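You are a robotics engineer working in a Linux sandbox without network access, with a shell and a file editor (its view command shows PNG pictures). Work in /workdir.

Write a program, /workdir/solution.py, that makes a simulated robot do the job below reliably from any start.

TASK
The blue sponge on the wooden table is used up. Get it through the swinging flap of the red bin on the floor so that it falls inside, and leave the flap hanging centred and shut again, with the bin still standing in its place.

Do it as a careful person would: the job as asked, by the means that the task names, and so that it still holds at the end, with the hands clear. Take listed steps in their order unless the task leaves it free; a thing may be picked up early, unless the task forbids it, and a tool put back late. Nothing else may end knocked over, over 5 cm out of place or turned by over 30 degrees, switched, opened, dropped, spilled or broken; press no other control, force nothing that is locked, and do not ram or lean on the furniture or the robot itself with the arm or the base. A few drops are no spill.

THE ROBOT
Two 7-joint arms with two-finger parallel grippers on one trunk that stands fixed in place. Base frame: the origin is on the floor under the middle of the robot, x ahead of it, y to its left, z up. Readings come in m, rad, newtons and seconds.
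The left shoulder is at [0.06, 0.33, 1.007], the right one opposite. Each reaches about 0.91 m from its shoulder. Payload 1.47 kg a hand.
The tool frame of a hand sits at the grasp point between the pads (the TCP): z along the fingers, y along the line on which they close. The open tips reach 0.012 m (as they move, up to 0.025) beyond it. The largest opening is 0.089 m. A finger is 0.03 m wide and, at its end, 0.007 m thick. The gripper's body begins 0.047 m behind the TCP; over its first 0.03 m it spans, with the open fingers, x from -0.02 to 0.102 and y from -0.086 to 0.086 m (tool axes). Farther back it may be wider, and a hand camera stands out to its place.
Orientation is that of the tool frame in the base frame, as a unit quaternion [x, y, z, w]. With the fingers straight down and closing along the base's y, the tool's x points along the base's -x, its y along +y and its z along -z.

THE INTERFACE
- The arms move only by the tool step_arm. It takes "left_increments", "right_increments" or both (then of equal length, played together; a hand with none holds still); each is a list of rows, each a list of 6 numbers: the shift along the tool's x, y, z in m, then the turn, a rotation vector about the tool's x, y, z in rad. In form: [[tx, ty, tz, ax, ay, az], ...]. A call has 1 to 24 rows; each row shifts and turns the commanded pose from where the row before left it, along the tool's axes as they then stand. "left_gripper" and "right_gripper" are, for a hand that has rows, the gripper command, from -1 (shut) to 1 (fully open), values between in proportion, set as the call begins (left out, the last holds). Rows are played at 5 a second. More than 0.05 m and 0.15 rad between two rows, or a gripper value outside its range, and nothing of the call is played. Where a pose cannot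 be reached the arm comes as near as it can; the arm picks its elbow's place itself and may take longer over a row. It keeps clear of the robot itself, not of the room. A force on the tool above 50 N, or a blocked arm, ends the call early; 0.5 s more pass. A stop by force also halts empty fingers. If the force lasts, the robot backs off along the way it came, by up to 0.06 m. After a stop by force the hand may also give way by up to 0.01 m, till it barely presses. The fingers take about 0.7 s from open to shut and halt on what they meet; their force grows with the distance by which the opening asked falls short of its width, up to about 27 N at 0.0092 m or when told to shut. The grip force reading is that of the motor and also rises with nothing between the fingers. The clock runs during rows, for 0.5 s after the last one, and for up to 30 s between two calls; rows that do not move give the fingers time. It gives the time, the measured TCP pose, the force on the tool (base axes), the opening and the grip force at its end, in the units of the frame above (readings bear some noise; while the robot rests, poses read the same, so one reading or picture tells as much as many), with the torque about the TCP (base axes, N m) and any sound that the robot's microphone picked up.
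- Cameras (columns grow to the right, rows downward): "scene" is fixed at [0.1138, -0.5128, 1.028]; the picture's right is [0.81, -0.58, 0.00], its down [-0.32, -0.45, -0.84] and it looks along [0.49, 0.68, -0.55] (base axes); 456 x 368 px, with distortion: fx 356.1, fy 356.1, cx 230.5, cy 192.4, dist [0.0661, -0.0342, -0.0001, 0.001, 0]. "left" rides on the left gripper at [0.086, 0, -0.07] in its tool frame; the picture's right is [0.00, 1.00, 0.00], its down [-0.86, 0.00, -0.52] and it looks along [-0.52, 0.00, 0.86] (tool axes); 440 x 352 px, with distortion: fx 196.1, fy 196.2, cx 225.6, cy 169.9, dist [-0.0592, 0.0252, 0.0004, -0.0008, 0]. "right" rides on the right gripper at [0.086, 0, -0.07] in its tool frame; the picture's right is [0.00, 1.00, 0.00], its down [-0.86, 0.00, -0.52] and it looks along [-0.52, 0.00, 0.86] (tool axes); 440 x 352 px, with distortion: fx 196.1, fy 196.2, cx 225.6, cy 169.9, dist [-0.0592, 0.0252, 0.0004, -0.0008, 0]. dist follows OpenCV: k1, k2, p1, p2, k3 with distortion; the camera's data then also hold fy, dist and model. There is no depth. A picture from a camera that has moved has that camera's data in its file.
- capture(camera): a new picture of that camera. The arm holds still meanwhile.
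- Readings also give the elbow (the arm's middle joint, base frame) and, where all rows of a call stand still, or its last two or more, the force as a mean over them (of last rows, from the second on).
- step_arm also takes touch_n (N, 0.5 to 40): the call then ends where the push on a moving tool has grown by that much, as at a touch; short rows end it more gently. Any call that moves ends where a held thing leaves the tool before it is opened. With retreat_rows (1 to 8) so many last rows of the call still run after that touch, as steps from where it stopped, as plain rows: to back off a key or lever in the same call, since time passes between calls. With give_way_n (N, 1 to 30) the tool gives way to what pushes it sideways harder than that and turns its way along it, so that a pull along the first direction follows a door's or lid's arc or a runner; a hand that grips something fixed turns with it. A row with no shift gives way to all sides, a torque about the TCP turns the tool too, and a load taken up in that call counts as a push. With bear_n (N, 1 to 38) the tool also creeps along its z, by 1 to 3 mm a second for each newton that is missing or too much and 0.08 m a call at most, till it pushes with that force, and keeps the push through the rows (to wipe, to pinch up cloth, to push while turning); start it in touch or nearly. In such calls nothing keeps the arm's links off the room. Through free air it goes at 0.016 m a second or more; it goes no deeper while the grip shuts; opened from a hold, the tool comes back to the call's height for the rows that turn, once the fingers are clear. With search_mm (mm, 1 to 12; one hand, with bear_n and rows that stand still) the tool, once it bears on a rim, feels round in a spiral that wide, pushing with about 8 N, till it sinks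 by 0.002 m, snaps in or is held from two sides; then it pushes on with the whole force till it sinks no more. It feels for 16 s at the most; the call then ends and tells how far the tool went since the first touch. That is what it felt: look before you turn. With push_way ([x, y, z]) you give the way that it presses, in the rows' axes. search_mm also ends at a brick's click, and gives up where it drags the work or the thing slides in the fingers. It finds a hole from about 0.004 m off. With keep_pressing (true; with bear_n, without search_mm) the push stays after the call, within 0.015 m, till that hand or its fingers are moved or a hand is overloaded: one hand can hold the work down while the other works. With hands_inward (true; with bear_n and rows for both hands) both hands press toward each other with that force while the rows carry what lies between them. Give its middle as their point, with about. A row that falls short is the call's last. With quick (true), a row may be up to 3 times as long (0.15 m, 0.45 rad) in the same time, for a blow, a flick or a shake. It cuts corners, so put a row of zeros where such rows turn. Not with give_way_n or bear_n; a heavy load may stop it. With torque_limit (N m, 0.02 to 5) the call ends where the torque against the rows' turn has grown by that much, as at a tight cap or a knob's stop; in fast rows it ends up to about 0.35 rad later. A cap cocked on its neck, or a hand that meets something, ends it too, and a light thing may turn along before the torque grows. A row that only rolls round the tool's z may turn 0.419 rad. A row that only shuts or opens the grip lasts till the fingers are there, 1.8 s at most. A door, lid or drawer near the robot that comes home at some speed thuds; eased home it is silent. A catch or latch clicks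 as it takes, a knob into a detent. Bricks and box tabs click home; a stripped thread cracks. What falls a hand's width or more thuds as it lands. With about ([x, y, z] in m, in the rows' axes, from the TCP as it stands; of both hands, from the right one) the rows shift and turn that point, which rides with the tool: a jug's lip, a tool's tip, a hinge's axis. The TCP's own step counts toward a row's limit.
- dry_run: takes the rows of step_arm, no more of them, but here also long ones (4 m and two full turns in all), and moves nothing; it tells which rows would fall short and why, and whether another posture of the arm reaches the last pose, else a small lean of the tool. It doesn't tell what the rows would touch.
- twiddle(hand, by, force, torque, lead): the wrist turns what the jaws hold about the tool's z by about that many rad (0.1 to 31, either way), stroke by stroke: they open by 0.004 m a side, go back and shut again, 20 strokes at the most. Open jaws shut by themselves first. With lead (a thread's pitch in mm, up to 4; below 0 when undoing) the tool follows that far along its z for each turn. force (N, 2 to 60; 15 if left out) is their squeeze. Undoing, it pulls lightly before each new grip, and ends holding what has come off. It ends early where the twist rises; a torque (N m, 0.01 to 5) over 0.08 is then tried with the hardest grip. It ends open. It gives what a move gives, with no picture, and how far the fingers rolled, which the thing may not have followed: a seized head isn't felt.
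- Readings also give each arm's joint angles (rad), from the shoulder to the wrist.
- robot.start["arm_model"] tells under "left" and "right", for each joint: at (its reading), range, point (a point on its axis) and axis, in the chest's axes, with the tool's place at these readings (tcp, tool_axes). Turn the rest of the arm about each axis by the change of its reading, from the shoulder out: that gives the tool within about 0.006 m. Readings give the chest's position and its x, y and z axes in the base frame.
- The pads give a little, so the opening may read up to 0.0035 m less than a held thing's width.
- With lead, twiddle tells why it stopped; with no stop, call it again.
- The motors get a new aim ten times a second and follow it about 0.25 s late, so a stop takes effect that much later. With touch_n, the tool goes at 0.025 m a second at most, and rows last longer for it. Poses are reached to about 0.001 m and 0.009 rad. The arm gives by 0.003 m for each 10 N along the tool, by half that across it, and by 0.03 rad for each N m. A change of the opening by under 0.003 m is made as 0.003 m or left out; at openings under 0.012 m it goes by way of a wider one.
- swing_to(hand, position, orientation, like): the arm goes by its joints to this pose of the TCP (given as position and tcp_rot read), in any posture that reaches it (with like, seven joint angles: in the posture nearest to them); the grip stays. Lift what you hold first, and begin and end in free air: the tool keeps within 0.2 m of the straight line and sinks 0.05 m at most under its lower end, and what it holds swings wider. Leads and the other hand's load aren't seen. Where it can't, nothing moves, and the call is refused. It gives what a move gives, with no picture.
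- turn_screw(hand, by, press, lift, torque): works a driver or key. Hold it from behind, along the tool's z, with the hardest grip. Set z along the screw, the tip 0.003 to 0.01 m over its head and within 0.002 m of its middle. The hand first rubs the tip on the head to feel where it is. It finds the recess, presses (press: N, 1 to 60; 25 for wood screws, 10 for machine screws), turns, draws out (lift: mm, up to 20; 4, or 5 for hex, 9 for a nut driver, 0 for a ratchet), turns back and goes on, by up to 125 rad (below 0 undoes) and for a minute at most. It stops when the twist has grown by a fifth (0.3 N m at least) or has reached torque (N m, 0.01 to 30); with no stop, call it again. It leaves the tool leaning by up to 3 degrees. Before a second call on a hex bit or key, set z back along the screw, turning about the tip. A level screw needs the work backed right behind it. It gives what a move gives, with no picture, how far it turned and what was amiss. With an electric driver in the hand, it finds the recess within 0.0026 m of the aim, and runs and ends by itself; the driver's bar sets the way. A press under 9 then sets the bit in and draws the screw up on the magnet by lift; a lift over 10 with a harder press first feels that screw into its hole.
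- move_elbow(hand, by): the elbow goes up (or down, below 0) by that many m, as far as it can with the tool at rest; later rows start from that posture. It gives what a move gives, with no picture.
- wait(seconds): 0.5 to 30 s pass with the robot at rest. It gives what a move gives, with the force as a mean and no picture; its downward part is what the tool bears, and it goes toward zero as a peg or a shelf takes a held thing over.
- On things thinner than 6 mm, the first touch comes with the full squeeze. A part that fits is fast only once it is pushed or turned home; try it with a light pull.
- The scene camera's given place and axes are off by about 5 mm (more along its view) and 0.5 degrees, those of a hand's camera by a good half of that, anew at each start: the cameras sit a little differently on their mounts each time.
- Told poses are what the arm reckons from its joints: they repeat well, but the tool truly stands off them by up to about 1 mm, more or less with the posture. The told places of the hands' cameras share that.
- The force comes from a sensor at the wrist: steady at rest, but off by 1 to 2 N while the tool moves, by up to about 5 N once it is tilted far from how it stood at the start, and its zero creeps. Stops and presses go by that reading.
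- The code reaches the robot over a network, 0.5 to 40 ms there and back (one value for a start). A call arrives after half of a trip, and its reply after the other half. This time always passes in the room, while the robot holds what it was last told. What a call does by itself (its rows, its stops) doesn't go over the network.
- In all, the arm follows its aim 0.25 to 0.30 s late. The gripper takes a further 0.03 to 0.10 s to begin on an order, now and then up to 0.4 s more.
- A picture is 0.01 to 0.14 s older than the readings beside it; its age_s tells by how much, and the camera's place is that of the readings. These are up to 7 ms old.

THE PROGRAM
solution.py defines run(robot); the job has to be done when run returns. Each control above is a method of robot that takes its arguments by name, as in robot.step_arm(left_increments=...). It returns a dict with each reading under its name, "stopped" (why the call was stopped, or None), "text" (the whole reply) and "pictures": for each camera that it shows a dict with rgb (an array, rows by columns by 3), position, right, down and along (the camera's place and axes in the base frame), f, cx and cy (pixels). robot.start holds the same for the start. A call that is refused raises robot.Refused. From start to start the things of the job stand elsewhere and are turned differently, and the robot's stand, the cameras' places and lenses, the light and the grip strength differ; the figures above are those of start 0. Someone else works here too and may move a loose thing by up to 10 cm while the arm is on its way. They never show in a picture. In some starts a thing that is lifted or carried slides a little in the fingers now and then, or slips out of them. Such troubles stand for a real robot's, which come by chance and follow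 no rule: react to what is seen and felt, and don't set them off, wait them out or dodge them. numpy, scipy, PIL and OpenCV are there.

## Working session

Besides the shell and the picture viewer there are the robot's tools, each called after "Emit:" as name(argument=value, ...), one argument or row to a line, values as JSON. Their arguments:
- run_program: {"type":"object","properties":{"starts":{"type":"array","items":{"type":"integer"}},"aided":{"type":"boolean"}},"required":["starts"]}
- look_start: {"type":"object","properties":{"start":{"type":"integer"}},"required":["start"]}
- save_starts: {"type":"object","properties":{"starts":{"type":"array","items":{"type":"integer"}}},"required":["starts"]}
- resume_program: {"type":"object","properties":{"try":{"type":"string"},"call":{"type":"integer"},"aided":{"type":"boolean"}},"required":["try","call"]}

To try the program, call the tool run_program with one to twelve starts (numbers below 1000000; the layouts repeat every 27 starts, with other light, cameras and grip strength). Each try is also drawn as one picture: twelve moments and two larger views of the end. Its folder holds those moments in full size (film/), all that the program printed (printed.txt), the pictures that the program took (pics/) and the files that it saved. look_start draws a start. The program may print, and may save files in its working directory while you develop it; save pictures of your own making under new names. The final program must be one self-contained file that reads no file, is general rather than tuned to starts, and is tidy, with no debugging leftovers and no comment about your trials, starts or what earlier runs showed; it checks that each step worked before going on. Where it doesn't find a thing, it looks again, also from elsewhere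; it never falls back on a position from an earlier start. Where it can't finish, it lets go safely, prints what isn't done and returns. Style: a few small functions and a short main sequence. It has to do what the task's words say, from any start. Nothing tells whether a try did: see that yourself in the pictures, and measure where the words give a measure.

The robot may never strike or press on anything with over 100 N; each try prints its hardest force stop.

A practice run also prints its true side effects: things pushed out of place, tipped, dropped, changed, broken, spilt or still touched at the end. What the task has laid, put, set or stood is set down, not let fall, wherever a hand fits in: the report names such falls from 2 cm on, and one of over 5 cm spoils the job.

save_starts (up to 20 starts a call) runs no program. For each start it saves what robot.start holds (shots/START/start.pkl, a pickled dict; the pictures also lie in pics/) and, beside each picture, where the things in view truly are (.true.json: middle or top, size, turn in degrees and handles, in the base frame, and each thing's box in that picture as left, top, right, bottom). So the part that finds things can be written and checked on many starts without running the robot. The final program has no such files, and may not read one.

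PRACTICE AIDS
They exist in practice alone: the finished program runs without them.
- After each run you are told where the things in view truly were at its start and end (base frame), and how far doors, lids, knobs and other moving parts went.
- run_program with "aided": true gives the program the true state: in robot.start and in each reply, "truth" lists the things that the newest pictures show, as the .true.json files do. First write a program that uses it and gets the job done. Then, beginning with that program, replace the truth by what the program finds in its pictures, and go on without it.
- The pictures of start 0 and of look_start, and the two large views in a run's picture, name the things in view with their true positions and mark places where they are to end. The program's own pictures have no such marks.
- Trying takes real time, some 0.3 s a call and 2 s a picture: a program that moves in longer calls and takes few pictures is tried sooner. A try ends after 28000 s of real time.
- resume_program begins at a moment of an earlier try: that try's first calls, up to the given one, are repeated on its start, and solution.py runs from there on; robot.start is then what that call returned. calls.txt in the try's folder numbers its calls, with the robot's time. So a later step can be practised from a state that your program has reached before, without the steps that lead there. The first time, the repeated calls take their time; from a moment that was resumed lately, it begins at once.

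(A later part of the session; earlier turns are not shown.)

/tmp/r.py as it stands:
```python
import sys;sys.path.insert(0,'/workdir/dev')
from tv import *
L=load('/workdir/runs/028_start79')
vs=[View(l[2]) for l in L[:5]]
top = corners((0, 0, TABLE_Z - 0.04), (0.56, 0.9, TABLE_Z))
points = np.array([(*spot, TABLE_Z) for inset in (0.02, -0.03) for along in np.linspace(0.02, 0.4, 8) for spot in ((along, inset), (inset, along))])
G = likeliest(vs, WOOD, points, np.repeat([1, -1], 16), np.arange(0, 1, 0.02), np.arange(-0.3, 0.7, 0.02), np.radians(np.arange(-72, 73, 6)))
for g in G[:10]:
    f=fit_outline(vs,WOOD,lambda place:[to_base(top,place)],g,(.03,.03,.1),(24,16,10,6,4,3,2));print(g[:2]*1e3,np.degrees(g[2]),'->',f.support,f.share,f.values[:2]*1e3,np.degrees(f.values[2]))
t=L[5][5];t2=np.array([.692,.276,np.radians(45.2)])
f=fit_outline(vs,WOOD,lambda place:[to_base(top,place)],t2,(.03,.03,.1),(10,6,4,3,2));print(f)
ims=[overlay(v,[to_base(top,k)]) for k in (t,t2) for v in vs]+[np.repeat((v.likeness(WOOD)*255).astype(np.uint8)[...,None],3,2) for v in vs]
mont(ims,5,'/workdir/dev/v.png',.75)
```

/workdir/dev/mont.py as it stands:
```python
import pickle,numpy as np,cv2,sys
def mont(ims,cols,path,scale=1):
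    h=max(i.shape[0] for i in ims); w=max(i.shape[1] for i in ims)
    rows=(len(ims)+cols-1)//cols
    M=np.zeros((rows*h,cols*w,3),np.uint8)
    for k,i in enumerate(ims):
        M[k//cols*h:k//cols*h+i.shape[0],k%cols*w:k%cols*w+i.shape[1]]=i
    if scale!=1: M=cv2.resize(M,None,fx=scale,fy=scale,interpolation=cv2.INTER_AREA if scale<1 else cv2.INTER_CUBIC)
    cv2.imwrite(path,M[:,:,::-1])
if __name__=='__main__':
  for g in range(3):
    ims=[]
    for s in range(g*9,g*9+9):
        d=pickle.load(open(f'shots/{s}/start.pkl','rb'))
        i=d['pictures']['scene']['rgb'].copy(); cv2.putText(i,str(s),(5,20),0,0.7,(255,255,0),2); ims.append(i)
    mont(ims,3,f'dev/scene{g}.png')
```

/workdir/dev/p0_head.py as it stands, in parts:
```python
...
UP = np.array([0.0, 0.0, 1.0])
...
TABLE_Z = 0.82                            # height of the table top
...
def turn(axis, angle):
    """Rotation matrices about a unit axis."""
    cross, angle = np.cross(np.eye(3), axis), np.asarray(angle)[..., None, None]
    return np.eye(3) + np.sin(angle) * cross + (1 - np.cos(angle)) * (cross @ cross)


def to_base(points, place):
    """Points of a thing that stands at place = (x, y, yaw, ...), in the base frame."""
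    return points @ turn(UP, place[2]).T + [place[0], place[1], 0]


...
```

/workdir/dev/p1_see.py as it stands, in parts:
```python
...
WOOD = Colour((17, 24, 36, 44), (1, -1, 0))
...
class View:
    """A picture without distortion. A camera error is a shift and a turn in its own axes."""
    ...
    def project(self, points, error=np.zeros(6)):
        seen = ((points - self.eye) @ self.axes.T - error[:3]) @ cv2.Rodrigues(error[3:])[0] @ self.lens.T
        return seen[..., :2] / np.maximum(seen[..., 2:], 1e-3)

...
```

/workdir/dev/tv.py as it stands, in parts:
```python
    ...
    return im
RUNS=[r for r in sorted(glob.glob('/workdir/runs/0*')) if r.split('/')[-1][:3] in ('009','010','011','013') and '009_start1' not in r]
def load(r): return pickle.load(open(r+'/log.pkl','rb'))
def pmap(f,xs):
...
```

```bash
cd /workdir/dev; python /tmp/r.py; cat p3_move.py p4_job.py
```

```text
[660. 280.] 42.0 -> 217.44736737833728 0.8329592337704345 [691.5 275.5] 45.176744368803156
[680. 260.] 48.00000000000001 -> 217.40983621263013 0.8328672456191915 [691.7 275.4] 45.18580151873828
[640. 280.] 36.0 -> 207.4122898081391 0.8096125056711034 [694.1 276.4] 45.09730712351085
[720. 280.] 54.0 -> 216.14310030707333 0.8297625007526307 [692.1 275.5] 45.2047472169077
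[460. 520.] -54.0 -> -29.4896478241765 0.25726137996496157 [462.8 512.5] -45.2260565661767
[440. 520.] -48.00000000000001 -> 2.551352744351931 0.30380798917067453 [434.  540.1] -45.31768763884263
[360. 580.] -42.0 -> 227.8807019210154 0.6908759895729252 [303.4 671.7] -45.12917540237551
[600. 260.] 29.999999999999996 -> 203.99524194440107 0.7915547998660267 [696.3 277.8] 44.9984013699854
[360. 540.] -36.0 -> 229.41469394134884 0.6928333800365563 [303.3 671.4] -45.113836685394794
[440. 540.] -59.99999999999999 -> -187.71150620712868 0.05170435686887738 [462.5 522.2] -53.70555258395062
Fit(support=np.float64(217.40445380787025), share=np.float64(0.8328540534506623), values=array([0.7, 0.3, 0.8]))


# ---------------------------------------------------------------- moving

class Body:
    """The robot's controls, its newest readings and what is known of the room."""

    def __init__(self, robot):
        self.robot, self.now = robot, robot.start
        self.room = Room(robot.start)
        self.asked = dict.fromkeys(HANDS, OPEN)
        self.working_hand = None

    def call(self, control, **arguments):
        """Runs a control; false if it was stopped."""
        self.now = getattr(self.robot, control)(**arguments)
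        for hand, arm in self.room.arms.items():
            arm.posture = np.array(self.now[f"{hand}_joint angles"])
        return not self.now["stopped"]

    def view(self, camera):
        self.call("wait", seconds=0.5)
        return View(self.robot.capture(camera=camera)["pictures"][camera])

    def pose(self, hand):
        tool = Rotation.from_quat(self.now[f"{hand}_tcp_rot"]).as_matrix()
        return np.array(self.now[f"{hand}_position"]), tool

    def holds(self, hand):
        return self.now[f"{hand}_grip_width"] > self.asked[hand] + 0.0015

    def state(self, hand):
        return {"opening": self.now[f"{hand}_grip_width"], "loaded": self.holds(hand)}

    def grip(self, hand, opening):
        if opening != self.asked[hand]:
            self.asked[hand] = opening
            rows = {f"{hand}_increments": [[0.0] * 6] * 5, f"{hand}_gripper": 2 * opening / OPEN - 1}
            self.call("step_arm", **rows)

    def glide(self, hand, poses, step=0.03, **options):
        """Straight moves through poses, step m to the row; false if stopped on the way."""
        rows, (p, tool) = [], self.pose(hand)
        for next_p, next_tool in poses:
            twist = Rotation.from_matrix(tool.T @ next_tool).as_rotvec()
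            n = int(max(np.linalg.norm(next_p - p), np.linalg.norm(twist) / 4) / step) + 1
            for k in range(n):
                axes = tool @ Rotation.from_rotvec(twist * k / n).as_matrix()
                rows.append((np.r_[(next_p - p) @ axes, twist] / n).tolist())
            p, tool = next_p, next_tool
        return all(self.call("step_arm", **{f"{hand}_increments": rows[i:i + 24]}, **options)
                   for i in range(0, len(rows), 24))

    def shift(self, hand, by, **options):
        p, tool = self.pose(hand)
        return self.glide(hand, [(p + by, tool)], **options)

    def follow(self, hand, postures, **options):
        return self.glide(hand, map(self.room.arms[hand].tool, postures), **options)

    def turn_joints(self, hand, goal):
        """Turns the joints evenly to a posture; false if stopped."""
        arm = self.room.arms[hand]
        for q in np.linspace(arm.posture, goal, int(np.abs(goal - arm.posture).max() / 0.7) + 2)[1:]:
            p, tool = arm.tool(q)
            try:
                arrived = self.call("swing_to", hand=hand, position=p.tolist(), like=q.tolist(),
                                    orientation=Rotation.from_matrix(tool).as_quat().tolist())
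            except self.robot.Refused:
                arrived = self.follow(hand, np.linspace(arm.posture, q, 5)[1:])
            if not arrived:
                return False
        return True

    def swing(self, hand, goal):
        """Brings an arm to a posture, round what is in the way."""
        for _ in range(2):
            if np.abs(self.room.arms[hand].posture - goal).max() < 0.02:
                return
            route = plan_route(self.room, hand, goal, **self.state(hand))
            if route.score > FAILS and all(self.turn_joints(hand, q) for q in route.path[1:]):
                return
        raise GiveUp(f"the {hand} arm finds no free way")

    def go_to(self, plan):
        """Brings the arm to the beginning of a plan, with the other arm out of the way."""
        if plan.score < FAILS:
            raise GiveUp("neither arm can work there")
        self.working_hand, other = plan.hand, other_hand(plan.hand)
        if np.abs(self.room.arms[other].posture - PARKED).max() > 0.2:
            self.swing(other, PARKED)
        self.swing(plan.hand, plan.path[0])


# ---------------------------------------------------------------- the job

def views_from(body, lookout, move):
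    for hand in HANDS:
        move(hand, lookout)
    return [body.view(camera) for camera in (*HANDS, "scene")]


def survey(body):
    """Raises the hands clear of all furniture and finds table and bin; gives the views."""
    for hand in HANDS:
        body.grip(hand, 0)
        if not body.shift(hand, (1.08 - body.pose(hand)[0][2]) * UP):
            raise GiveUp(f"the {hand} hand can't be raised")
    views = [body.view(hand) for hand in HANDS]
    for lookout in LOOKOUTS:
        views += views_from(body, lookout, body.turn_joints)
        table, bin_place = see_table(views), see_bin(views)
        if table is not None and bin_place is not None:
            body.room.table, body.room.bin = table, np.r_[bin_place[:3], 0]
            return views
    raise GiveUp("the table or the bin is not to be seen")


def find_sponge(body):
    for lookout in LOOKOUTS:
        sponge = see_sponge(views_from(body, lookout, body.swing), body.room.table)
        if sponge:
            return sponge
    raise GiveUp("the sponge is not to be seen on the table")


def look_at_bin(body):
    """Measures the flap's angle from close by and refines the bin's place; gives the view."""
    room, first = body.room, body.working_hand
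    for hand in (first, other_hand(first), first):
        body.go_to(plan_look(room, hand, room.bin[3], **body.state(hand)))
        view = body.view(hand)
        place = see_bin([view], room.bin)
        if place is not None:
            if same_place(place, room.bin, 0.018):
                place[:3] = 0.75 * room.bin[:3] + 0.25 * place[:3]
            room.bin = place
            return view
    raise GiveUp("the bin is not to be seen")


def choose_side(room, sponge):
    """The open angle that suits pushing, dropping and shutting best, and the hand to open with."""
    carrier = best_of(plan_grasp(room, hand, sponge) for hand in HANDS).hand
    held, choices = corners(-SPONGE / 2, SPONGE / 2) + [0, 0, 0.01], []
    for angle in (FLAP_WIDE, -FLAP_WIDE):
        opening = best_of(plan_push(room, hand, 0, angle) for hand in HANDS)
        shutting = best_of(plan_push(room, hand, angle, 0) for hand in HANDS)
        plans = opening, shutting, plan_drop(room, carrier, held, angle), plan_look(room, opening.hand, angle)
        choices.append((sum(plan.score for plan in plans), angle, opening.hand))
    return max(choices)[1:]


def stroke(body, plan, start, end, aim):
    """Does a push that was planned from start to end as far as aim; false if it meets something hard."""
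    angles, side, touching = np.linspace(start, end, 5), np.sign(start - end), plan.path[2:7]
    near, last = interp1d(angles, touching, axis=0, fill_value="extrapolate")([aim + 0.1 * side, aim])
    way = [plan.path[1], *touching[side * (angles - aim) > 0.11], near]
    body.grip(plan.hand, 0)
    body.go_to(plan)
    free = (body.follow(plan.hand, way, step=0.005, touch_n=8)
            and body.follow(plan.hand, [last], step=0.001, touch_n=8))
    body.call("wait", seconds=0.5)
    body.follow(plan.hand, body.room.arms[plan.hand].posture + plan.path[7:] - plan.path[6])
    return free


def swing_flap(body, goal, slack, leeway=0.0):
    """Pushes the flap till it is seen within slack of goal.

    A push is planned past goal by leeway, stops short by as much, and is then repeated deeper.
    """
    room, side, free, aim, planned_for = body.room, 0, False, goal, body.room.bin
    for _ in range(10):
        error = room.bin[3] - goal
        if abs(error) < slack:
            return
        plan_holds = free and np.sign(error) == side and same_place(room.bin, planned_for, 0.012)
        if plan_holds and abs(aim - error - goal) < 0.3:
            aim -= error
        else:
            side, planned_for = np.sign(error), room.bin
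            start, end = goal + side * max(abs(error), 0.2), goal - side * leeway
            aim = goal + side * min(leeway, abs(error) / 3)
            plan = best_of(plan_push(room, hand, start, end) for hand in HANDS)
        free = stroke(body, plan, start, end, aim)
        room.bin = np.r_[room.bin[:3], goal]
        look_at_bin(body)
    raise GiveUp(f"the flap stays at {abs(np.degrees(room.bin[3])):.0f} degrees")


def reach_for(body, sponge):
    """Brings open fingers round the sponge, looking on the way; gives the plan and the sponge."""
    for slack in np.linspace(0.005, 0.01, 8):
        plan = best_of(plan_grasp(body.room, hand, sponge) for hand in HANDS)
        body.go_to(plan)
        body.grip(plan.hand, OPEN)
        seen = see_sponge([body.view(plan.hand)], body.room.table)
        if seen and same_place(seen.place, sponge.place, slack) and all(seen.size == sponge.size):
            if all(body.follow(plan.hand, [q], touch_n=6) and sponge_in_place(body.view(plan.hand), seen)
                   for q in plan.path[1:]):
                return plan, seen
            body.follow(plan.hand, plan.path[:1])
        sponge = seen or find_sponge(body)
    raise GiveUp("the fingers don't get round the sponge")


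def draw_closer(body, hand, way):
    """Slides the sponge over the table by the end that lies between the fingers."""
    body.grip(hand, 0)
    body.shift(hand, way + 0.003 * UP, step=0.01)
    body.grip(hand, OPEN)
    body.shift(hand, 0.08 * unit(UP - body.pose(hand)[1][:, 2]))


def pick_up(body, sponge):
    """Lifts the sponge by its middle; gives the plan and its corners in the tool frame."""
    room = body.room
    for _ in range(6):
        plan, sponge = reach_for(body, sponge)
        hand, (p, tool) = plan.hand, body.pose(plan.hand)
        nearest = np.clip(to_local(room.arms[hand].pivots[0], room.table), (0.07, 0.07, 0), (0.3, 0.3, 0))
        way = to_base(nearest, room.table) - [*sponge.place[:2], 0]
        if np.linalg.norm(p[:2] - sponge.place[:2]) > 0.025 and np.linalg.norm(way) > 0.03:
            way *= min(1, 0.12 / np.linalg.norm(way))
            draw_closer(body, hand, way)
            sponge = sponge._replace(place=sponge.place + way)
            continue
        body.grip(hand, 0.4 * sponge.size[1])
        body.follow(hand, plan.path[1::-1], step=0.015)
        if body.holds(hand):
            return plan, (sponge_shape(*sponge) - p) @ tool
    raise GiveUp("the sponge can't be lifted")


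def let_fall(body, hand, held):
    """Lowers the sponge into the gap and lets go; false if it slips out before or doesn't go in."""
    room, confirmed = body.room, False
    for _ in range(3):
        plan, planned_for = plan_drop(room, hand, held, room.bin[3]), room.bin
        body.go_to(plan)
        if not body.holds(hand):
            break
        if confirmed or bin_in_place(body.view(hand), room.bin):
            if body.follow(hand, plan.path[1:], touch_n=6) or not body.holds(hand):
                body.grip(hand, OPEN)
                body.follow(hand, plan.path[1::-1])
                body.grip(hand, 0)
                return True
            body.follow(hand, plan.path[:1])
        look_at_bin(body)
        confirmed = same_place(room.bin, planned_for, 0.01)
    return False


def put_back(body, grasp):
    body.go_to(grasp)
    body.follow(grasp.hand, grasp.path[1:], touch_n=4)
    body.grip(grasp.hand, OPEN)
    body.follow(grasp.hand, grasp.path[1::-1])


def throw_away(body, sponge, wide):
    """Opens the flap and carries the sponge through; after a mishap it begins anew from the table."""
    for _ in range(4):
        swing_flap(body, wide, slack=np.radians(6))
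        grasp, held = pick_up(body, sponge)
        try:
            if let_fall(body, grasp.hand, held):
                return
        finally:
            if body.holds(grasp.hand):
                put_back(body, grasp)
        sponge = find_sponge(body)
    raise GiveUp("it doesn't get into the gap")


def clear_gap(body):
    """Looks at the gap and pokes the sponge through if it is lodged there."""
    for _ in range(4):
        lodged = see_stray(look_at_bin(body), body.room.bin, (0.15, 0.13), height=0.43, share=0.5)
        if lodged is None:
            return
        plan = best_of(plan_poke(body.room, hand, np.clip(lodged[0], -0.09, 0.09)) for hand in HANDS)
        body.grip(plan.hand, 0)
        body.go_to(plan)
        body.follow(plan.hand, plan.path[1:], touch_n=15)
        body.follow(plan.hand, plan.path[1::-1])
    raise GiveUp("the sponge is lodged on top of the bin")


def check_floor(body):
    """Parks both arms and makes sure that the sponge shows nowhere round the shut bin."""
    for view in views_from(body, PARKED, body.swing):
        if see_stray(view, body.room.bin, (0.5, 0.5), height=0.02, share=0.25) is not None:
            raise GiveUp("it lies outside")


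@contextmanager
def reporting(undone):
    """Ends the enclosed steps when one can't be done, and prints what is left undone."""
    try:
        yield
    except GiveUp as why:
        print(f"{undone}: {why}.")


def run(robot):
    body = Body(robot)
    with reporting("Nothing is done"):
        sponge = see_sponge(survey(body), body.room.table) or find_sponge(body)
        wide, body.working_hand = choose_side(body.room, sponge)
        look_at_bin(body)
        with reporting("The sponge is not delivered"):
            throw_away(body, sponge, wide)
        with reporting("The flap is not shut"):
            clear_gap(body)
            swing_flap(body, 0, slack=np.radians(1.5), leeway=np.radians(3))
            with reporting("The sponge is not known to be in the bin"):
                check_floor(body)
```

View /workdir/dev/v.png

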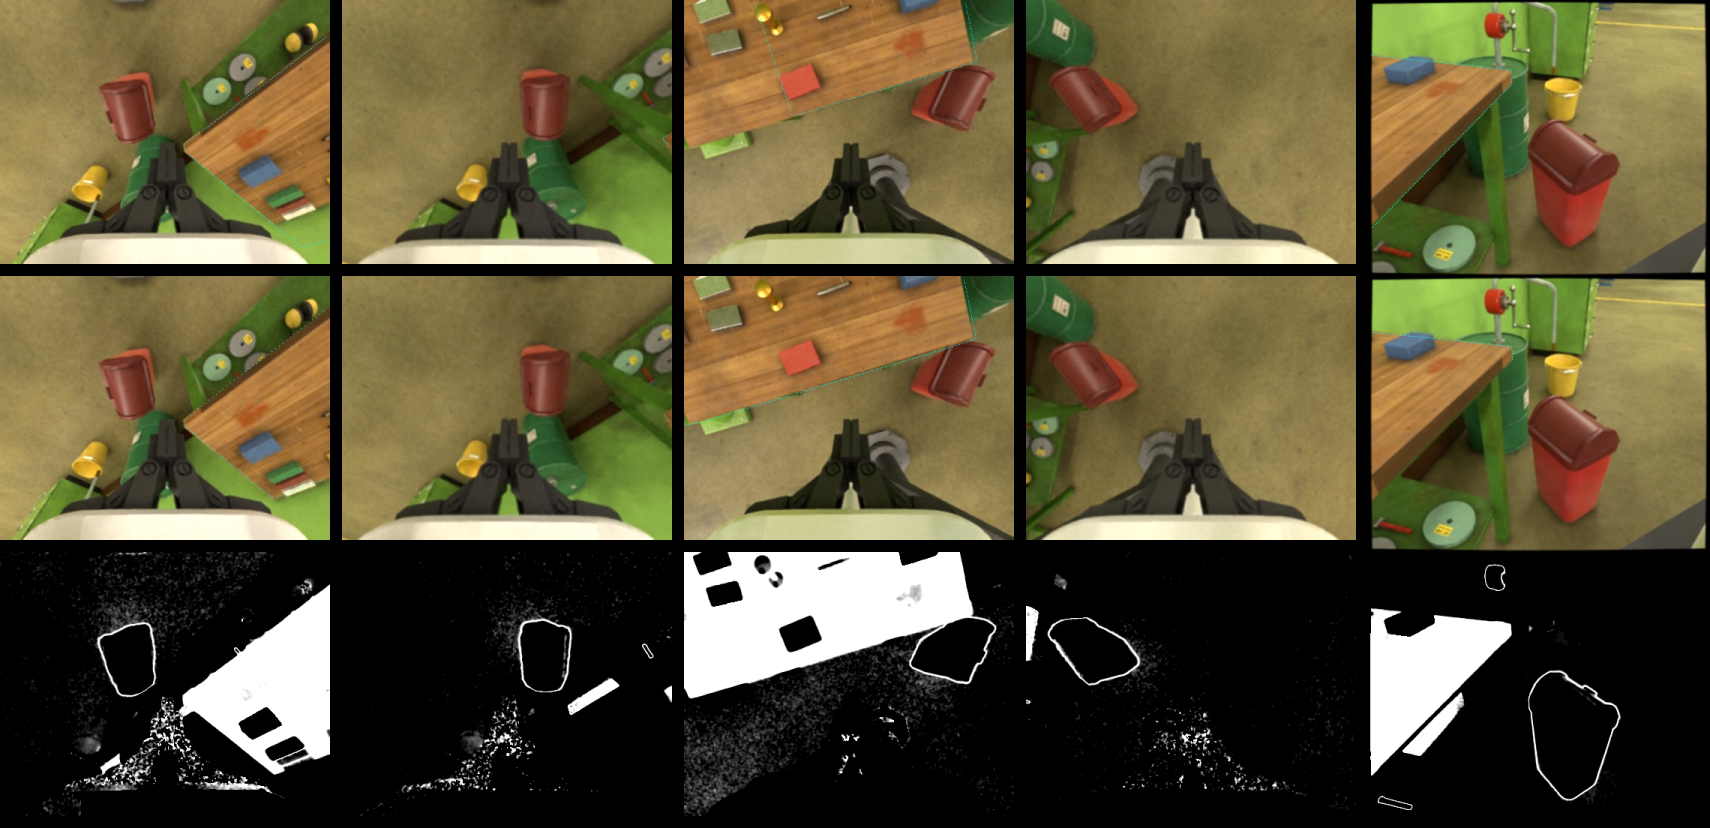

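```bash
cd /workdir/dev; cat p2_plan.py
```

```text
# ---------------------------------------------------------------- arms and obstacles

# Boxes (low corner, high corner, rounding in plan). The furniture is given from the
# table's near corner, with x toward the wall and y along the table's front.
FURNITURE = [
    ((0, 0, 0.778), (0.56, 1.0, 0.814), 0),          # table top
    ((0.025, 0.025, 0.72), (0.535, 1.0, 0.78), 0),   # apron
    ((0.02, 0.02, 0), (0.075, 0.075, 0.78), 0),      # front leg
    ((0.485, 0.02, 0), (0.54, 0.075, 0.78), 0),      # back leg
    ((0.05, 0.45, 0.8), (0.56, 1.0, 0.92), 0),       # tools on the table
    ((0.60, -2, 0), (1, 2, 3), 0),                   # wall
    ((0.35, -0.59, 0), (0.35, -0.59, 0.62), 0.2),    # drum
    ((0.14, -0.65, 0.6), (0.39, -0.52, 0.97), 0),    # pump and crank
    ((0.05, -0.9, 0.5), (0.3, -0.65, 0.97), 0),      # hose
]
ROBOT_STAND = [((-0.2, -0.48, 0.67), (0.17, 0.48, 0.75), 0), ((0, 0, 0), (0, 0, 0.7), 0.09),
               ((0.06, 0.33, 0.7), (0.06, 0.33, 1.06), 0.08)]
BIN_WALLS = [((0, 0.11, 0), (0.16, 0.13, 0.408), 0), ((0.136, 0, 0), (0.16, 0.13, 0.408), 0)]

# Balls round the right arm's links, from the shoulder, with all joints at zero:
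# (joint that carries it, x, y, z, radius).
LINK_BALLS = np.array([
    (2, 0, 0, 0.16, 0.052), (2, 0, 0.01, 0.23, 0.055), (2, 0.04, 0.035, 0.285, 0.055),
    (3, 0.052, -0.015, 0.293, 0.052), (3, 0.052, -0.065, 0.293, 0.052),
    (3, -0.02, -0.065, 0.375, 0.052), (3, -0.025, 0, 0.385, 0.052),
    (3, -0.025, -0.06, 0.45, 0.052), (3, -0.025, 0, 0.455, 0.05), (3, 0.015, -0.07, 0.335, 0.045),
    (4, -0.025, -0.01, 0.51, 0.048), (4, -0.025, -0.05, 0.57, 0.04),
    (5, -0.025, -0.046, 0.636, 0.05), (5, -0.025, 0.015, 0.636, 0.05),
    (5, -0.065, 0.01, 0.64, 0.048), (5, -0.1, 0, 0.635, 0.05), (5, -0.101, 0, 0.69, 0.045)])
JOINT_LOW = np.array([-2.0, -1.4, -2.4, 0.55, -2.7, -1.4, -2.95])
JOINT_HIGH = np.array([2.4, 1.95, 2.4, 2.75, 2.7, 1.8, 2.95])
PARKED = np.array([-0.5, -0.8, 0, 2.3, 0, 1.2, 0])
LOOKOUTS = [PARKED, np.array([-0.2, -0.3, 0, 1.7, 0, 1.1, 0]), PARKED + [0, 0, 0, 0, 0, 0, 1.5]]
CAMERA = np.array([0.086, 0, -0.07])
# Edges of the shut fingers, from the middle of their tips.
FINGERTIPS = np.array([(x, y * half, z) for x in (-0.015, 0, 0.015) for y in (-1, 0, 1)
                       for half, z in ((0.007, 0), (0.013, -0.012), (0.013, -0.035))])
AMPLE = 0.03  # more clearance than this is no better


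def hand_balls(opening, loaded):
    """The hand as balls (x, y, z, radius) in the tool frame, the fingers' eight first."""
    y, spread = opening / 2, opening / OPEN
    z = TIP_REACH - 0.013 * spread ** 2
    half = [(-0.009, y + 0.004, z - 0.006, 0.006), (0.009, y + 0.004, z - 0.006, 0.006),
            (-0.007, y + 0.006, z - 0.022, 0.009), (0.007, y + 0.006, z - 0.022, 0.009),
            (0, y + 0.011, z - 0.045, 0.013),
            (0, 0.047 + 0.028 * spread, -0.048 - 0.022 * spread, 0.012),
            (0, 0.033, -0.068, 0.027), (0, 0.025, -0.103, 0.034), (0, 0.018, -0.135, 0.038),
            (0.02, 0.038, -0.062, 0.018), (0.02, 0.012, -0.062, 0.018), (0, 0.048, -0.168, 0.016)]
    middle = [(0, 0, -0.068, 0.027), (0, 0, -0.17, 0.041), (-0.04, 0, -0.103, 0.028),
              (0.092, 0, -0.078, 0.025), (0.06, 0, -0.11, 0.014)]
    load = [(x, 0, 0.015, 0.045) for x in (-0.025, 0.025)] if loaded else []
    return np.array([(a, b * s, c, r) for a, b, c, r in half for s in (1, -1)] + middle + load)


class Arm:
    """Kinematics of one arm, for whole batches of postures q."""

    def __init__(self, start, hand):
        model, chest = start["arm_model"][hand], np.array(start["chest position"])
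        self.hand, self.at = hand, np.array(model["at"])
        self.posture = np.array(start[f"{hand}_joint angles"])
        self.axes, self.pivots = unit(np.array(model["axis"])), model["point"] + chest
        self.tcp, self.tool_axes = model["tcp"] + chest, np.array(model["tool_axes"]).T
        self.carriers = LINK_BALLS[:, 0].astype(int)
        R, shift = (a[self.carriers] for a in self.frames(np.zeros(7)))
        at_zero = LINK_BALLS[:, 1:4] * [1, -np.sign(self.pivots[0, 1]), 1] + self.pivots[0]
        self.link_points = apply(np.swapaxes(R, -1, -2), at_zero - shift)

    def frames(self, q):
        R, shift, frames = np.eye(3), np.zeros(3), []
        for i, (axis, pivot) in enumerate(zip(self.axes, self.pivots)):
            joint = turn(axis, q[..., i] - self.at[i])
            shift = shift + apply(R, pivot - joint @ pivot)
            R = R @ joint
            frames.append((R, shift))
        return np.stack([f[0] for f in frames], -3), np.stack([f[1] for f in frames], -2)

    def tool(self, q, frames=None):
        R, shift = frames or self.frames(q)
        return R[..., 6, :, :] @ self.tcp + shift[..., 6, :], R[..., 6, :, :] @ self.tool_axes

    def balls(self, q, opening=0.0, loaded=False):
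        """Centres and radii of balls round hand and links."""
        R, shift = frames = self.frames(q)
        p, tool = self.tool(q, frames)
        hand = hand_balls(opening, loaded)
        links = apply(R[..., self.carriers, :, :], self.link_points) + shift[..., self.carriers, :]
        centres = np.concatenate([p[..., None, :] + hand[:, :3] @ np.swapaxes(tool, -1, -2), links], -2)
        return centres, np.r_[hand[:, 3], LINK_BALLS[:, 4]]

    def reach(self, q, aim, tool=None, steps=5):
        """Least joint change, as the robot makes it, that puts the TCP at aim.

        aim may be a function of the tool's axes; these stay free unless tool is given.
        Gives the postures and by how much they miss.
        """
        for step in range(steps + 1):
            R, shift = frames = self.frames(q)
            p, now = self.tool(q, frames)
            miss = (aim(now) if callable(aim) else aim) - p
            axes = apply(R, self.axes)
            J = np.cross(axes, p[:, None] - apply(R, self.pivots) - shift)
            if tool is not None:
                twist = Rotation.from_matrix(tool @ np.swapaxes(now, -1, -2)).as_rotvec()
                miss, J = np.c_[miss, 0.3 * twist], np.concatenate([J, 0.3 * axes], -1)
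            if step == steps:
                return q, np.linalg.norm(miss, axis=1)
            damped = np.swapaxes(J, 1, 2) @ J + 5e-5 * np.eye(J.shape[2])
            change = (J @ np.linalg.solve(damped, miss[..., None]))[..., 0]
            change /= np.maximum(np.abs(change).max(1, keepdims=True) / 0.5, 1)
            q = np.clip(q + change, JOINT_LOW, JOINT_HIGH)


def box_distance(points, boxes):
    nearest = np.inf
    x, y, z = np.moveaxis(points, -1, 0)
    for low, high, rounding in boxes:
        dx, dy, dz = (np.maximum(np.maximum(a - c, c - b), 0) for a, b, c in zip(low, high, (x, y, z)))
        flat = np.maximum(np.sqrt(dx * dx + dy * dy) - rounding, 0)
        nearest = np.minimum(nearest, flat * flat + dz * dz)
    return np.sqrt(nearest)


def bin_distances(points, place, flap):
    """Distances to the bin's fixed parts and to its flap, both domes taken as arcs."""
    local = to_local(points, place)
    u, v, w = np.abs(local[..., 0]), local[..., 1], local[..., 2] - PIVOT_Z
    arch = np.hypot(np.maximum(np.hypot(v, w + 0.11) - 0.121, 0),
                    np.maximum(np.abs(u - 0.147) - 0.011, 0))
    frame = np.minimum(arch, box_distance(np.abs(local), BIN_WALLS))
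    cos, sin = np.cos(flap), np.sin(flap)
    v, w = np.abs(v * cos + w * sin), w * cos - v * sin + 0.109
    shell = np.where(np.arctan2(v, w) < 1.28, np.hypot(v, w) - 0.113, np.hypot(v - 0.109, w - 0.033))
    return frame, np.hypot(shell, np.maximum(u - 0.13, 0))


class Room:
    """The arms, and where table and bin stand: (x, y, yaw), the bin's with the flap's angle."""

    def __init__(self, start, table=None, bin_place=None):
        self.arms = {hand: Arm(start, hand) for hand in HANDS}
        self.table, self.bin = table, bin_place

    def margin(self, hand, q, opening=0.0, loaded=False, flap=None, touching=None, other=PARKED):
        """Room to spare (m) in these postures; below zero a posture won't do."""
        centres, radii = self.arms[hand].balls(q, opening, loaded)
        angle = np.asarray(self.bin[3] if flap is None else flap)[..., None]
        frame, shell = (2 * (d - radii - 0.004) for d in bin_distances(centres, self.bin, angle))
        furniture = box_distance(to_local(centres, self.table), FURNITURE) - radii - 0.01
        if touching:
            {"flap": shell, "table": furniture}[touching][..., :8] = AMPLE
        stand = box_distance(np.abs(centres), ROBOT_STAND) - radii - 0.01
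        stand[..., -len(LINK_BALLS):3 - len(LINK_BALLS)] = AMPLE
        second, second_radii = self.arms[other_hand(hand)].balls(other)
        apart = cKDTree(second).query(centres, distance_upper_bound=0.2)[0] - radii - 0.08
        return np.minimum(np.min([furniture, stand, frame, shell, apart], axis=(0, -1)), AMPLE)


# ---------------------------------------------------------------- planning

Plan = namedtuple("Plan", "score hand path")
FAILS = -50


def worth(margin, path, miss=0.0):
    """Score of paths by their least margin, joint ends included; under FAILS they won't do."""
    ends = 0.06 * np.minimum(path - JOINT_LOW, JOINT_HIGH - path).min((1, 2))
    jumps = 0.1 * (0.9 - np.abs(np.diff(path, axis=1, prepend=path[:, :1])).max((1, 2)))
    least = np.min([margin, ends + 1e-4, jumps], axis=0)
    margin = np.where(miss < 0.001, least, np.minimum(margin, 0) - miss)
    return np.where(margin > 0, np.log(np.abs(margin) + 0.002), FAILS - 10 + 1000 * margin)


def search(arm, judge, low=(), high=(), count=500, rounds=9):
    """Evolves a posture and further numbers between low and high for the best path.

    judge gives scores and paths for a batch of postures and of such numbers.
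    Of equally good paths, one that begins near the arm's present posture wins.
    """
    low, high = np.r_[JOINT_LOW, low], np.r_[JOINT_HIGH, high]
    genes = RANDOM.uniform(low, high, (3 * count, len(low)))
    genes[:, :7] = RANDOM.normal([0.4, 0.8, 0, 1.4, 0, 0.3, 0], [0.4, 0.4, 0.8, 0.5, 0.9, 0.5, 1.6],
                                 (3 * count, 7))
    genes[:count // 5, :7] = arm.posture
    for spread in np.geomspace(0.12, 0.012, rounds):
        genes = np.clip(genes, low, high)
        scores, paths = judge(genes[:, :7], *genes[:, 7:].T)
        order = np.argsort(0.1 * np.linalg.norm(paths[:, 0] - arm.posture, axis=1) - scores)
        genes[:, :7] = paths[:, paths.shape[1] // 2]
        best = genes[order[:count // 12]]
        noise = spread * (high - low) * RANDOM.normal(size=(count, len(low))) * RANDOM.random((count, 1))
        genes = np.r_[best, best[RANDOM.integers(len(best), size=count)] + noise]
    return Plan(scores[order[0]], arm.hand, paths[order[0]])


def best_of(plans):
    return max(plans, key=lambda plan: plan.score)


def plan_push(room, hand, start, end):
    """Shut fingertips come to one spot of the flap, follow it from start to end and leave.

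    The path has two postures of approach, five in touch and two of retreat.
    """
    arm, side = room.arms[hand], np.sign(start - end)
    angles = np.linspace(start, end, 5)
    stages = [(start, 0.015, 0.05), (start, 0.015, 0), *((a, 0, 0) for a in angles),
              (end, 0.015, 0), (end, 0.015, 0.07)]

    def judge(q, along, across):
        across = side * across
        slope = (dome(across + 0.001) - dome(across - 0.001)) / 0.002
        spot = np.c_[along, across, dome(across)]
        normal = unit(np.c_[0 * slope, -slope, 1 + 0 * slope])
        levers = []

        def aim(tool, angle, off, back):
            axes = turn(UP, room.bin[2]) @ turn([1, 0, 0], angle)
            n, tangent = normal @ axes.T, np.cross(normal, [1, 0, 0]) @ axes.T
            tips = FINGERTIPS @ np.swapaxes(tool, 1, 2)
            aside = apply(tips, tangent)
            height = apply(tips, n) + aside ** 2 / 0.2
            levers.append(side * (across + aside[np.arange(len(n)), height.argmin(1)]))
            touch = to_base(swung(spot, angle), room.bin) + (off - height.min(1))[:, None] * n
            return touch - TIP_REACH * tool[:, :, 2] + back * unit(UP - tool[:, :, 2])

        path, miss, lever = np.zeros((len(q), len(stages), 7)), 0, np.inf
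        for i, seed in [(4, None), (3, 4), (2, 3), (1, 2), (0, 1), (5, 4), (6, 5), (7, 6), (8, 7)]:
            path[:, i], missed = arm.reach(q if seed is None else path[:, seed],
                                           lambda tool: aim(tool, *stages[i]), steps=3 if seed else 8)
            miss, lever = np.maximum(miss, missed), np.minimum(lever, levers[-1])
        margin = room.margin(hand, path, flap=[s[0] for s in stages], touching="flap").min(1)
        return worth(margin, path, miss) + 2 * np.log(np.clip(lever, 0.005, 0.06) / 0.06), path

    return search(arm, judge, (-0.11, 0.025), (0.11, 0.068))


def plan_drop(room, hand, held, flap):
    """The sponge (corners in the tool frame) comes down into the middle of the gap."""
    arm, side = room.arms[hand], -np.sign(flap)
    v = side * np.linspace(0, 0.109, 20)
    inner, outer = (side * swung(np.c_[0 * v, v, dome(v)], flap)[:, 1]).max() + 0.002, 0.111

    def extent(tool):
        body = held @ np.swapaxes(turn(UP, -room.bin[2]) @ tool, 1, 2)
        return body.min(1), body.max(1)

    def judge(q, along, bottom):
        def aim(tool):
            low, high = extent(tool)
            middle = np.c_[along, 0 * along + side * (inner + outer) / 2] - (low + high)[:, :2] / 2
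            return to_base(np.c_[middle, bottom - low[:, 2]], room.bin)

        q, miss = arm.reach(q, aim, steps=8)
        p, tool = arm.tool(q)
        path = [q]
        for rise in (0.04, 0.09):
            q, missed = arm.reach(q, p + rise * UP, tool)
            path, miss = [q] + path, np.maximum(miss, missed)
        path = np.stack(path, 1)
        margin = np.minimum(room.margin(hand, path, 0.055, flap=flap).min(1),
                            room.margin(hand, path, OPEN, flap=flap).min(1))
        margin = np.minimum(margin, room.margin(hand, path[:, 0], 0.055, True, flap))
        size = np.subtract(*extent(tool)[::-1])
        play = np.minimum(outer - inner - size[:, 1], 0.22 - 2 * np.abs(along) - size[:, 0]) / 2
        tumble = (bottom - 0.385) * (12 + 20 * np.abs(tool[:, 2, 1]))  # it rolls off a finger beneath it
        fit = 150 * np.minimum(play, 0.013) - tumble - 2
        return worth(np.minimum(margin, 3 * (play + 0.004)), path, miss) + fit, path

    return search(arm, judge, (-0.07, 0.385), (0.07, 0.5))


def plan_poke(room, hand, along):
    """Shut fingertips go down through the gap, as deep as the hand fits."""
    arm = room.arms[hand]
    spot = to_base(np.array([along, -0.073 * np.sign(room.bin[3]), 0]), room.bin)

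    def judge(q, bottom):
        path, miss = [], 0
        for height in (bottom, bottom + 0.05, 0.47, 0.53):
            tips = spot + np.outer(height, UP)
            q, missed = arm.reach(q, lambda tool: tips - TIP_REACH * tool[:, :, 2], steps=8)
            path, miss = [q] + path, np.maximum(miss, missed)
        path = np.stack(path, 1)
        return worth(room.margin(hand, path).min(1), path, miss) - 60 * (bottom - 0.33), path

    return search(arm, judge, (0.33,), (0.42,))


def plan_grasp(room, hand, sponge):
    """Open fingers come round the sponge: from above its middle if that is within reach."""
    arm = room.arms[hand]
    length = turn(UP, sponge.place[2])[:, 0]

    def judge(q, tilt, twist, shift):
        tilt, shift = np.maximum(tilt, 0), np.maximum(shift, 0)
        twist = twist * shift / 0.05
        ahead = length * np.sign(length[:2] @ (sponge.place[:2] - arm.pivots[0, :2]))
        closing = turn(UP, twist) @ np.cross(ahead, UP)
        z = np.sin(tilt)[:, None] * np.cross(UP, closing) - np.cos(tilt)[:, None] * UP
        closing = closing * np.where(np.abs(q[:, 6:]) < 1.6, 1, -1)
        tool = np.stack([np.cross(closing, z), closing, z], -1)
        height = np.maximum(0.005 + 0.022 * np.cos(tilt) + 0.012 * np.sin(tilt), sponge.size[2] - 0.015)
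        p = np.c_[sponge.place[:2] - np.outer(shift, ahead[:2]), TABLE_Z + height]
        path, miss = [], 0
        for back in (0, 0.05, 0.11):
            q, missed = arm.reach(q, p + back * unit(UP - z), tool, steps=5 if path else 12)
            path, miss = [q] + path, np.maximum(miss, missed)
        path = np.stack(path, 1)
        margin = room.margin(hand, path, OPEN, touching="table").min(1)
        flaws = 2 * tilt + np.abs(twist) + 120 * shift + 500 * np.maximum(shift - sponge.size[0] / 2, 0)
        return worth(np.minimum(margin, 0.012), path, miss) - flaws, path

    return search(arm, judge, (-0.3, -0.35, -0.03), (1.3, 0.35, sponge.size[0] / 2 + 0.025))


def plan_look(room, hand, flap, **state):
    """A posture from which the hand's camera has the flap in outline: an open one, across the gap."""
    arm = room.arms[hand]
    top = to_base(corners((-0.15, -0.12, 0.41), (0.15, 0.12, 0.41))[::2], room.bin)

    def judge(q):
        p, tool = arm.tool(q)
        eye = p + tool @ CAMERA
        u, v, w = (to_local(eye, room.bin) - [0, 0, PIVOT_Z - 0.11]).T
        v, away = -np.sign(flap) * v if abs(flap) > 0.2 else np.abs(v), np.hypot(v, w)
        grazes = np.arctan2(v, w) - np.arccos(np.minimum(0.113 / away, 1))
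        askew = np.linalg.norm(unit(top.mean(0) - eye) - tool @ [-0.25, 0, 0.97], axis=1)
        rays = eye[:, None, None] + np.linspace(0, 1, 12)[:, None, None] * (top - eye[:, None])[:, None]
        hidden = (box_distance(to_local(rays, room.table), FURNITURE[:4]) < 0.015).any(1).sum(1)
        flaws = np.square([(grazes + 0.65) / 0.15, (away - 0.42) / 0.08, u / 0.2, askew / 0.2]).sum(0)
        margin = room.margin(hand, np.stack([q] * 3, 1), flap=[-FLAP_STOP, 0, FLAP_STOP], **state).min(1)
        return worth(margin, q[:, None]) - np.log1p(flaws + hidden), q[:, None]

    return search(arm, judge, rounds=12)


def plan_route(room, hand, goal, **state):
    """Postures between which the joints can turn evenly without touching anything."""
    arm = room.arms[hand]
    start, state["other"] = arm.posture, room.arms[other_hand(hand)].posture
    share = np.linspace(0, 1, 14)[:, None]
    wanted = np.interp(np.arange(28), (0, 4, 23, 27), (room.margin(hand, start, **state) - 0.003, 0.025,
                                                      0.025, room.margin(hand, goal, **state) - 0.003))

    def judge(via):
        postures = np.concatenate([start + share * (via - start)[:, None],
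                                   via[:, None] + share * (goal - via)[:, None]], 1)
        margin = room.margin(hand, postures, **state)
        lack = np.maximum(wanted - margin, 0).max(1)
        blocked = (margin < np.minimum(wanted, 0)).any(1)
        way = np.linalg.norm(np.diff(arm.tool(postures)[0], axis=1), axis=2).sum(1)
        turns = np.linalg.norm(via - start, axis=1) + np.linalg.norm(goal - via, axis=1)
        return (FAILS - 10) * blocked - 150 * lack - way - 0.3 * turns, via[:, None]

    middle = (start + goal) / 2
    direct = Plan(judge(middle[None])[0][0], hand, middle[None])
    plan = best_of([direct, search(arm, judge, count=120, rounds=7)])
    return plan._replace(path=np.array([start, plan.path[0], goal]))
```

```bash
cat > /tmp/u.py <<'E'
import sys;sys.path.insert(0,'/workdir/dev')
from tv import *
from kin import load as kl
def tt(s):
    d,T=kl(s%27);sp=T['sponge'];c=np.array(sp['corners']);e=c[1]-c[0];y=np.arctan2(e[1],e[0]);y=np.round(y/(np.pi/4))*np.pi/4
    return np.r_[to_base(np.array([-.215,-.122,0]),[*sp['centre'][:2],y])[:2],y]
def lk(views, colour, points, weights, xs, ys, yaws):
    grid, places = np.array(list(product(xs, ys, [0]))), []
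    maps = [np.pad(view.likeness(colour), 1) for view in views]
    for yaw in yaws:
        score = 0
        for view, likeness in zip(views, maps):
            pixels = view.project(grid[:, None] + points @ turn(UP, yaw).T) + 1.5
            x, y = np.clip(pixels, 0, np.array(likeness.shape[::-1]) - 1).astype(int).T
            score = score + weights @ likeness[y, x]
        places.append((score.max(), *grid[score.argmax(), :2], yaw))
    return np.array(sorted(places, reverse=True))
def P(insets): return np.array([(*spot, TABLE_Z) for inset in insets for along in np.linspace(0.02, 0.4, 8) for spot in ((along, inset), (inset, along))])
SETS=[(P((.02,-.03)),np.repeat([1,-1],16)),(P((.02,-.03,-.1)),np.repeat([1,-1,-1],16)),(P((.02,-.03,-.1)),np.repeat([1,-1,-2],16)),(P((.02,-.03)),np.repeat([1,-2],16))]
def one(r):
    L=load(r);vs=[View(l[2]) for l in L[:5]];s=int(r.split('start')[-1]);t=tt(s);o=[]
    for p,w in SETS:
        G=lk(vs,WOOD,p,w,np.arange(0,1,.02),np.arange(-.3,.7,.02),np.radians(np.arange(-72,73,6)))
        wrong=(np.abs(G[:,3]-t[2])>.6)
        o+=[100*G[wrong,0].max()/G[~wrong,0].max(),wrong.argmax(),1e3*np.linalg.norm(G[0,1:3]-t[:2]),np.degrees(G[0,3]-t[2])]
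    return s,np.degrees(t[2]),np.array(o)
runs=[r for r in sorted(glob.glob('/workdir/runs/0*')) if r.split('/')[-1][:3] in ('014','015','016','017','018','021','022','023','025','026','027','028') and os.path.exists(r+'/log.pkl')]
runs=[r for r in runs if len(load(r))>=5]
R=pmap(one,runs)
A=np.array([r[2] for r in R]);print(len(A));print(A.mean(0));print(A.min(0));print(A.max(0))
print(sorted({(s%27,round(y)) for s,y,a in R}))
for s,y,a in R:
    if a[0]>65: print(s,s%27,y,a)
E
cd /workdir/dev; time python /tmp/u.py
```

```text
100
[61.9  5.4 24.3 -0.1 46.8  7.3 25.4 -0.9 42.3  7.8 29.3 -1.  43.1  6.3 48.6  0.2]
[50.4  0.   5.3 -9.  27.6  3.   5.4 -9.  23.8  3.   5.4 -9.  28.2  0.   5.4 -6. ]
[102.6   9.  385.5  87.   87.8  11.  158.1   3.   83.6  11.  438.9   6.  101.9  10.  400.3  87. ]
[(0, 0), (1, 0), (2, 0), (3, 0), (4, 0), (5, 0), (6, 0), (7, 0), (8, 0), (9, 0), (10, 0), (11, 0), (12, 0), (13, 0), (14, 0), (15, 0), (16, 0), (17, 0), (18, 0), (19, 0), (20, -45), (21, 0), (22, 45), (23, 0), (24, 0), (25, 45), (26, 0)]
113 5 0.0 [ 67.4   5.   23.4   0.   41.4   7.   23.4   0.   61.3   8.  438.9  -6.   53.1   2.   23.4   0. ]
117 9 0.0 [67.4  4.  23.4  0.  54.2  6.  23.4  0.  55.8  5.  18.7  0.  40.3  5.  23.4  0. ]
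122 14 0.0 [73.   4.  22.6  0.  54.1  6.  26.6  0.  51.5  7.  26.6  0.  60.5  5.  69.2 -6. ]
128 20 -45.0 [69.7  4.  39.9 -3.  61.2  6.  39.9 -3.  55.5  6.  40.2 -9.  60.7  3.  52.8  3. ]
133 25 45.0 [68.4  4.  20.5 -3.  54.   5.  20.5 -3.  41.4  7.  20.5 -3.  58.4  4.   9.5 -3. ]
69 15 0.0 [68.   6.  19.2  0.  60.5  6.   9.4  0.  53.3  7.   9.4  0.  53.5  5.  50.3  0. ]
71 17 0.0 [66.   5.   5.4  0.  44.4 10.   5.4  0.  39.6 10.   5.4  0.  52.   6.   5.4  0. ]
74 20 -45.0 [82.7  3.   5.3 -3.  80.9  3.  24.6  3.  80.6  3.  24.6  3.  92.5  2.  24.6  3. ]
27017 17 0.0 [69.4  4.  38.3  0.  43.7  8.  38.3  0.  44.9  8.  38.3  0.  38.2  6.  38.3  0. ]
27025 25 45.0 [77.9  2.  21.1 -3.  60.9  5.  21.1 -3.  45.5  6.  21.1 -3.  78.6  2.  21.1 -3. ]
540019 19 0.0 [82.1  3.  25.1 -6.  49.7  8.  25.1 -6.  45.8  8.  25.1 -6.  48.3  6.  30.8 -6. ]
540026 26 0.0 [72.5  5.   5.4  0.  64.8  5.  18.7  0.  55.8  7.  18.7  0.  61.5  5.  30.8 -6. ]
2720 20 -45.0 [91.1  1.  20.5  3.  79.7  4.  20.5  3.  61.8  5.  32.1  3.  62.9  5.  34.7  3. ]
5420 20 -45.0 [102.6   0.  385.5  87.   87.8   3.   25.   -3.   79.5   3.   25.   -3.  101.9   0.  400.3  87. ]
5426 26 0.0 [65.8  5.   5.4  0.  39.2  8.   5.4  0.  31.8 10.   5.4  0.  36.6  8.  15.1  0. ]
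8120 20 -45.0 [69.3  4.  14.7  3.  58.5  5.  20.5  3.  53.7  5.  20.5  3.  58.7  3.  14.7  3. ]
10820 20 -45.0 [85.6  4.  20.9 -9.  84.7  4.  20.9 -9.  83.6  4.  20.9 -9.  75.2  3.  24.6  3. ]
13501 1 0.0 [68.   4.  15.1  0.  41.1  9.  15.1  0.  41.   7.  15.1  0.  44.8  5.  78.2  0. ]
2702 2 0.0 [67.   6.   5.4 -6.  49.9  8.   5.4 -6.  43.   8.   5.4 -6.  37.4  8.  40.9  0. ]
2725 25 45.0 [82.3  2.  39.7 -3.  60.8  5.  21.1 -3.  36.5  9.  21.1 -3.  33.4  9.  93.3 -3. ]
5417 17 0.0 [70.8  4.  25.1 -6.  50.3  5.  23.4  0.  47.6  5.  18.7  0.  40.9  5.  99.1  0. ]
8117 17 0.0 [69.2  4.  15.1  0.  45.6  8.  15.1  0.  38.6  8.  15.1  0.  39.5  7.  38.3  0. ]
8126 26 0.0 [ 66.    4.   22.6  -6.   44.5   8.  158.1   0.   35.   10.  158.1   0.   28.2  10.  158.7   0. ]
74 20 -45.0 [82.7  3.   5.3 -3.  81.1  3.  24.6  3.  80.8  3.  24.6  3.  93.   2.  24.6  3. ]
real	2m18.685s
user	4m4.878s
sys	0m26.590s
```

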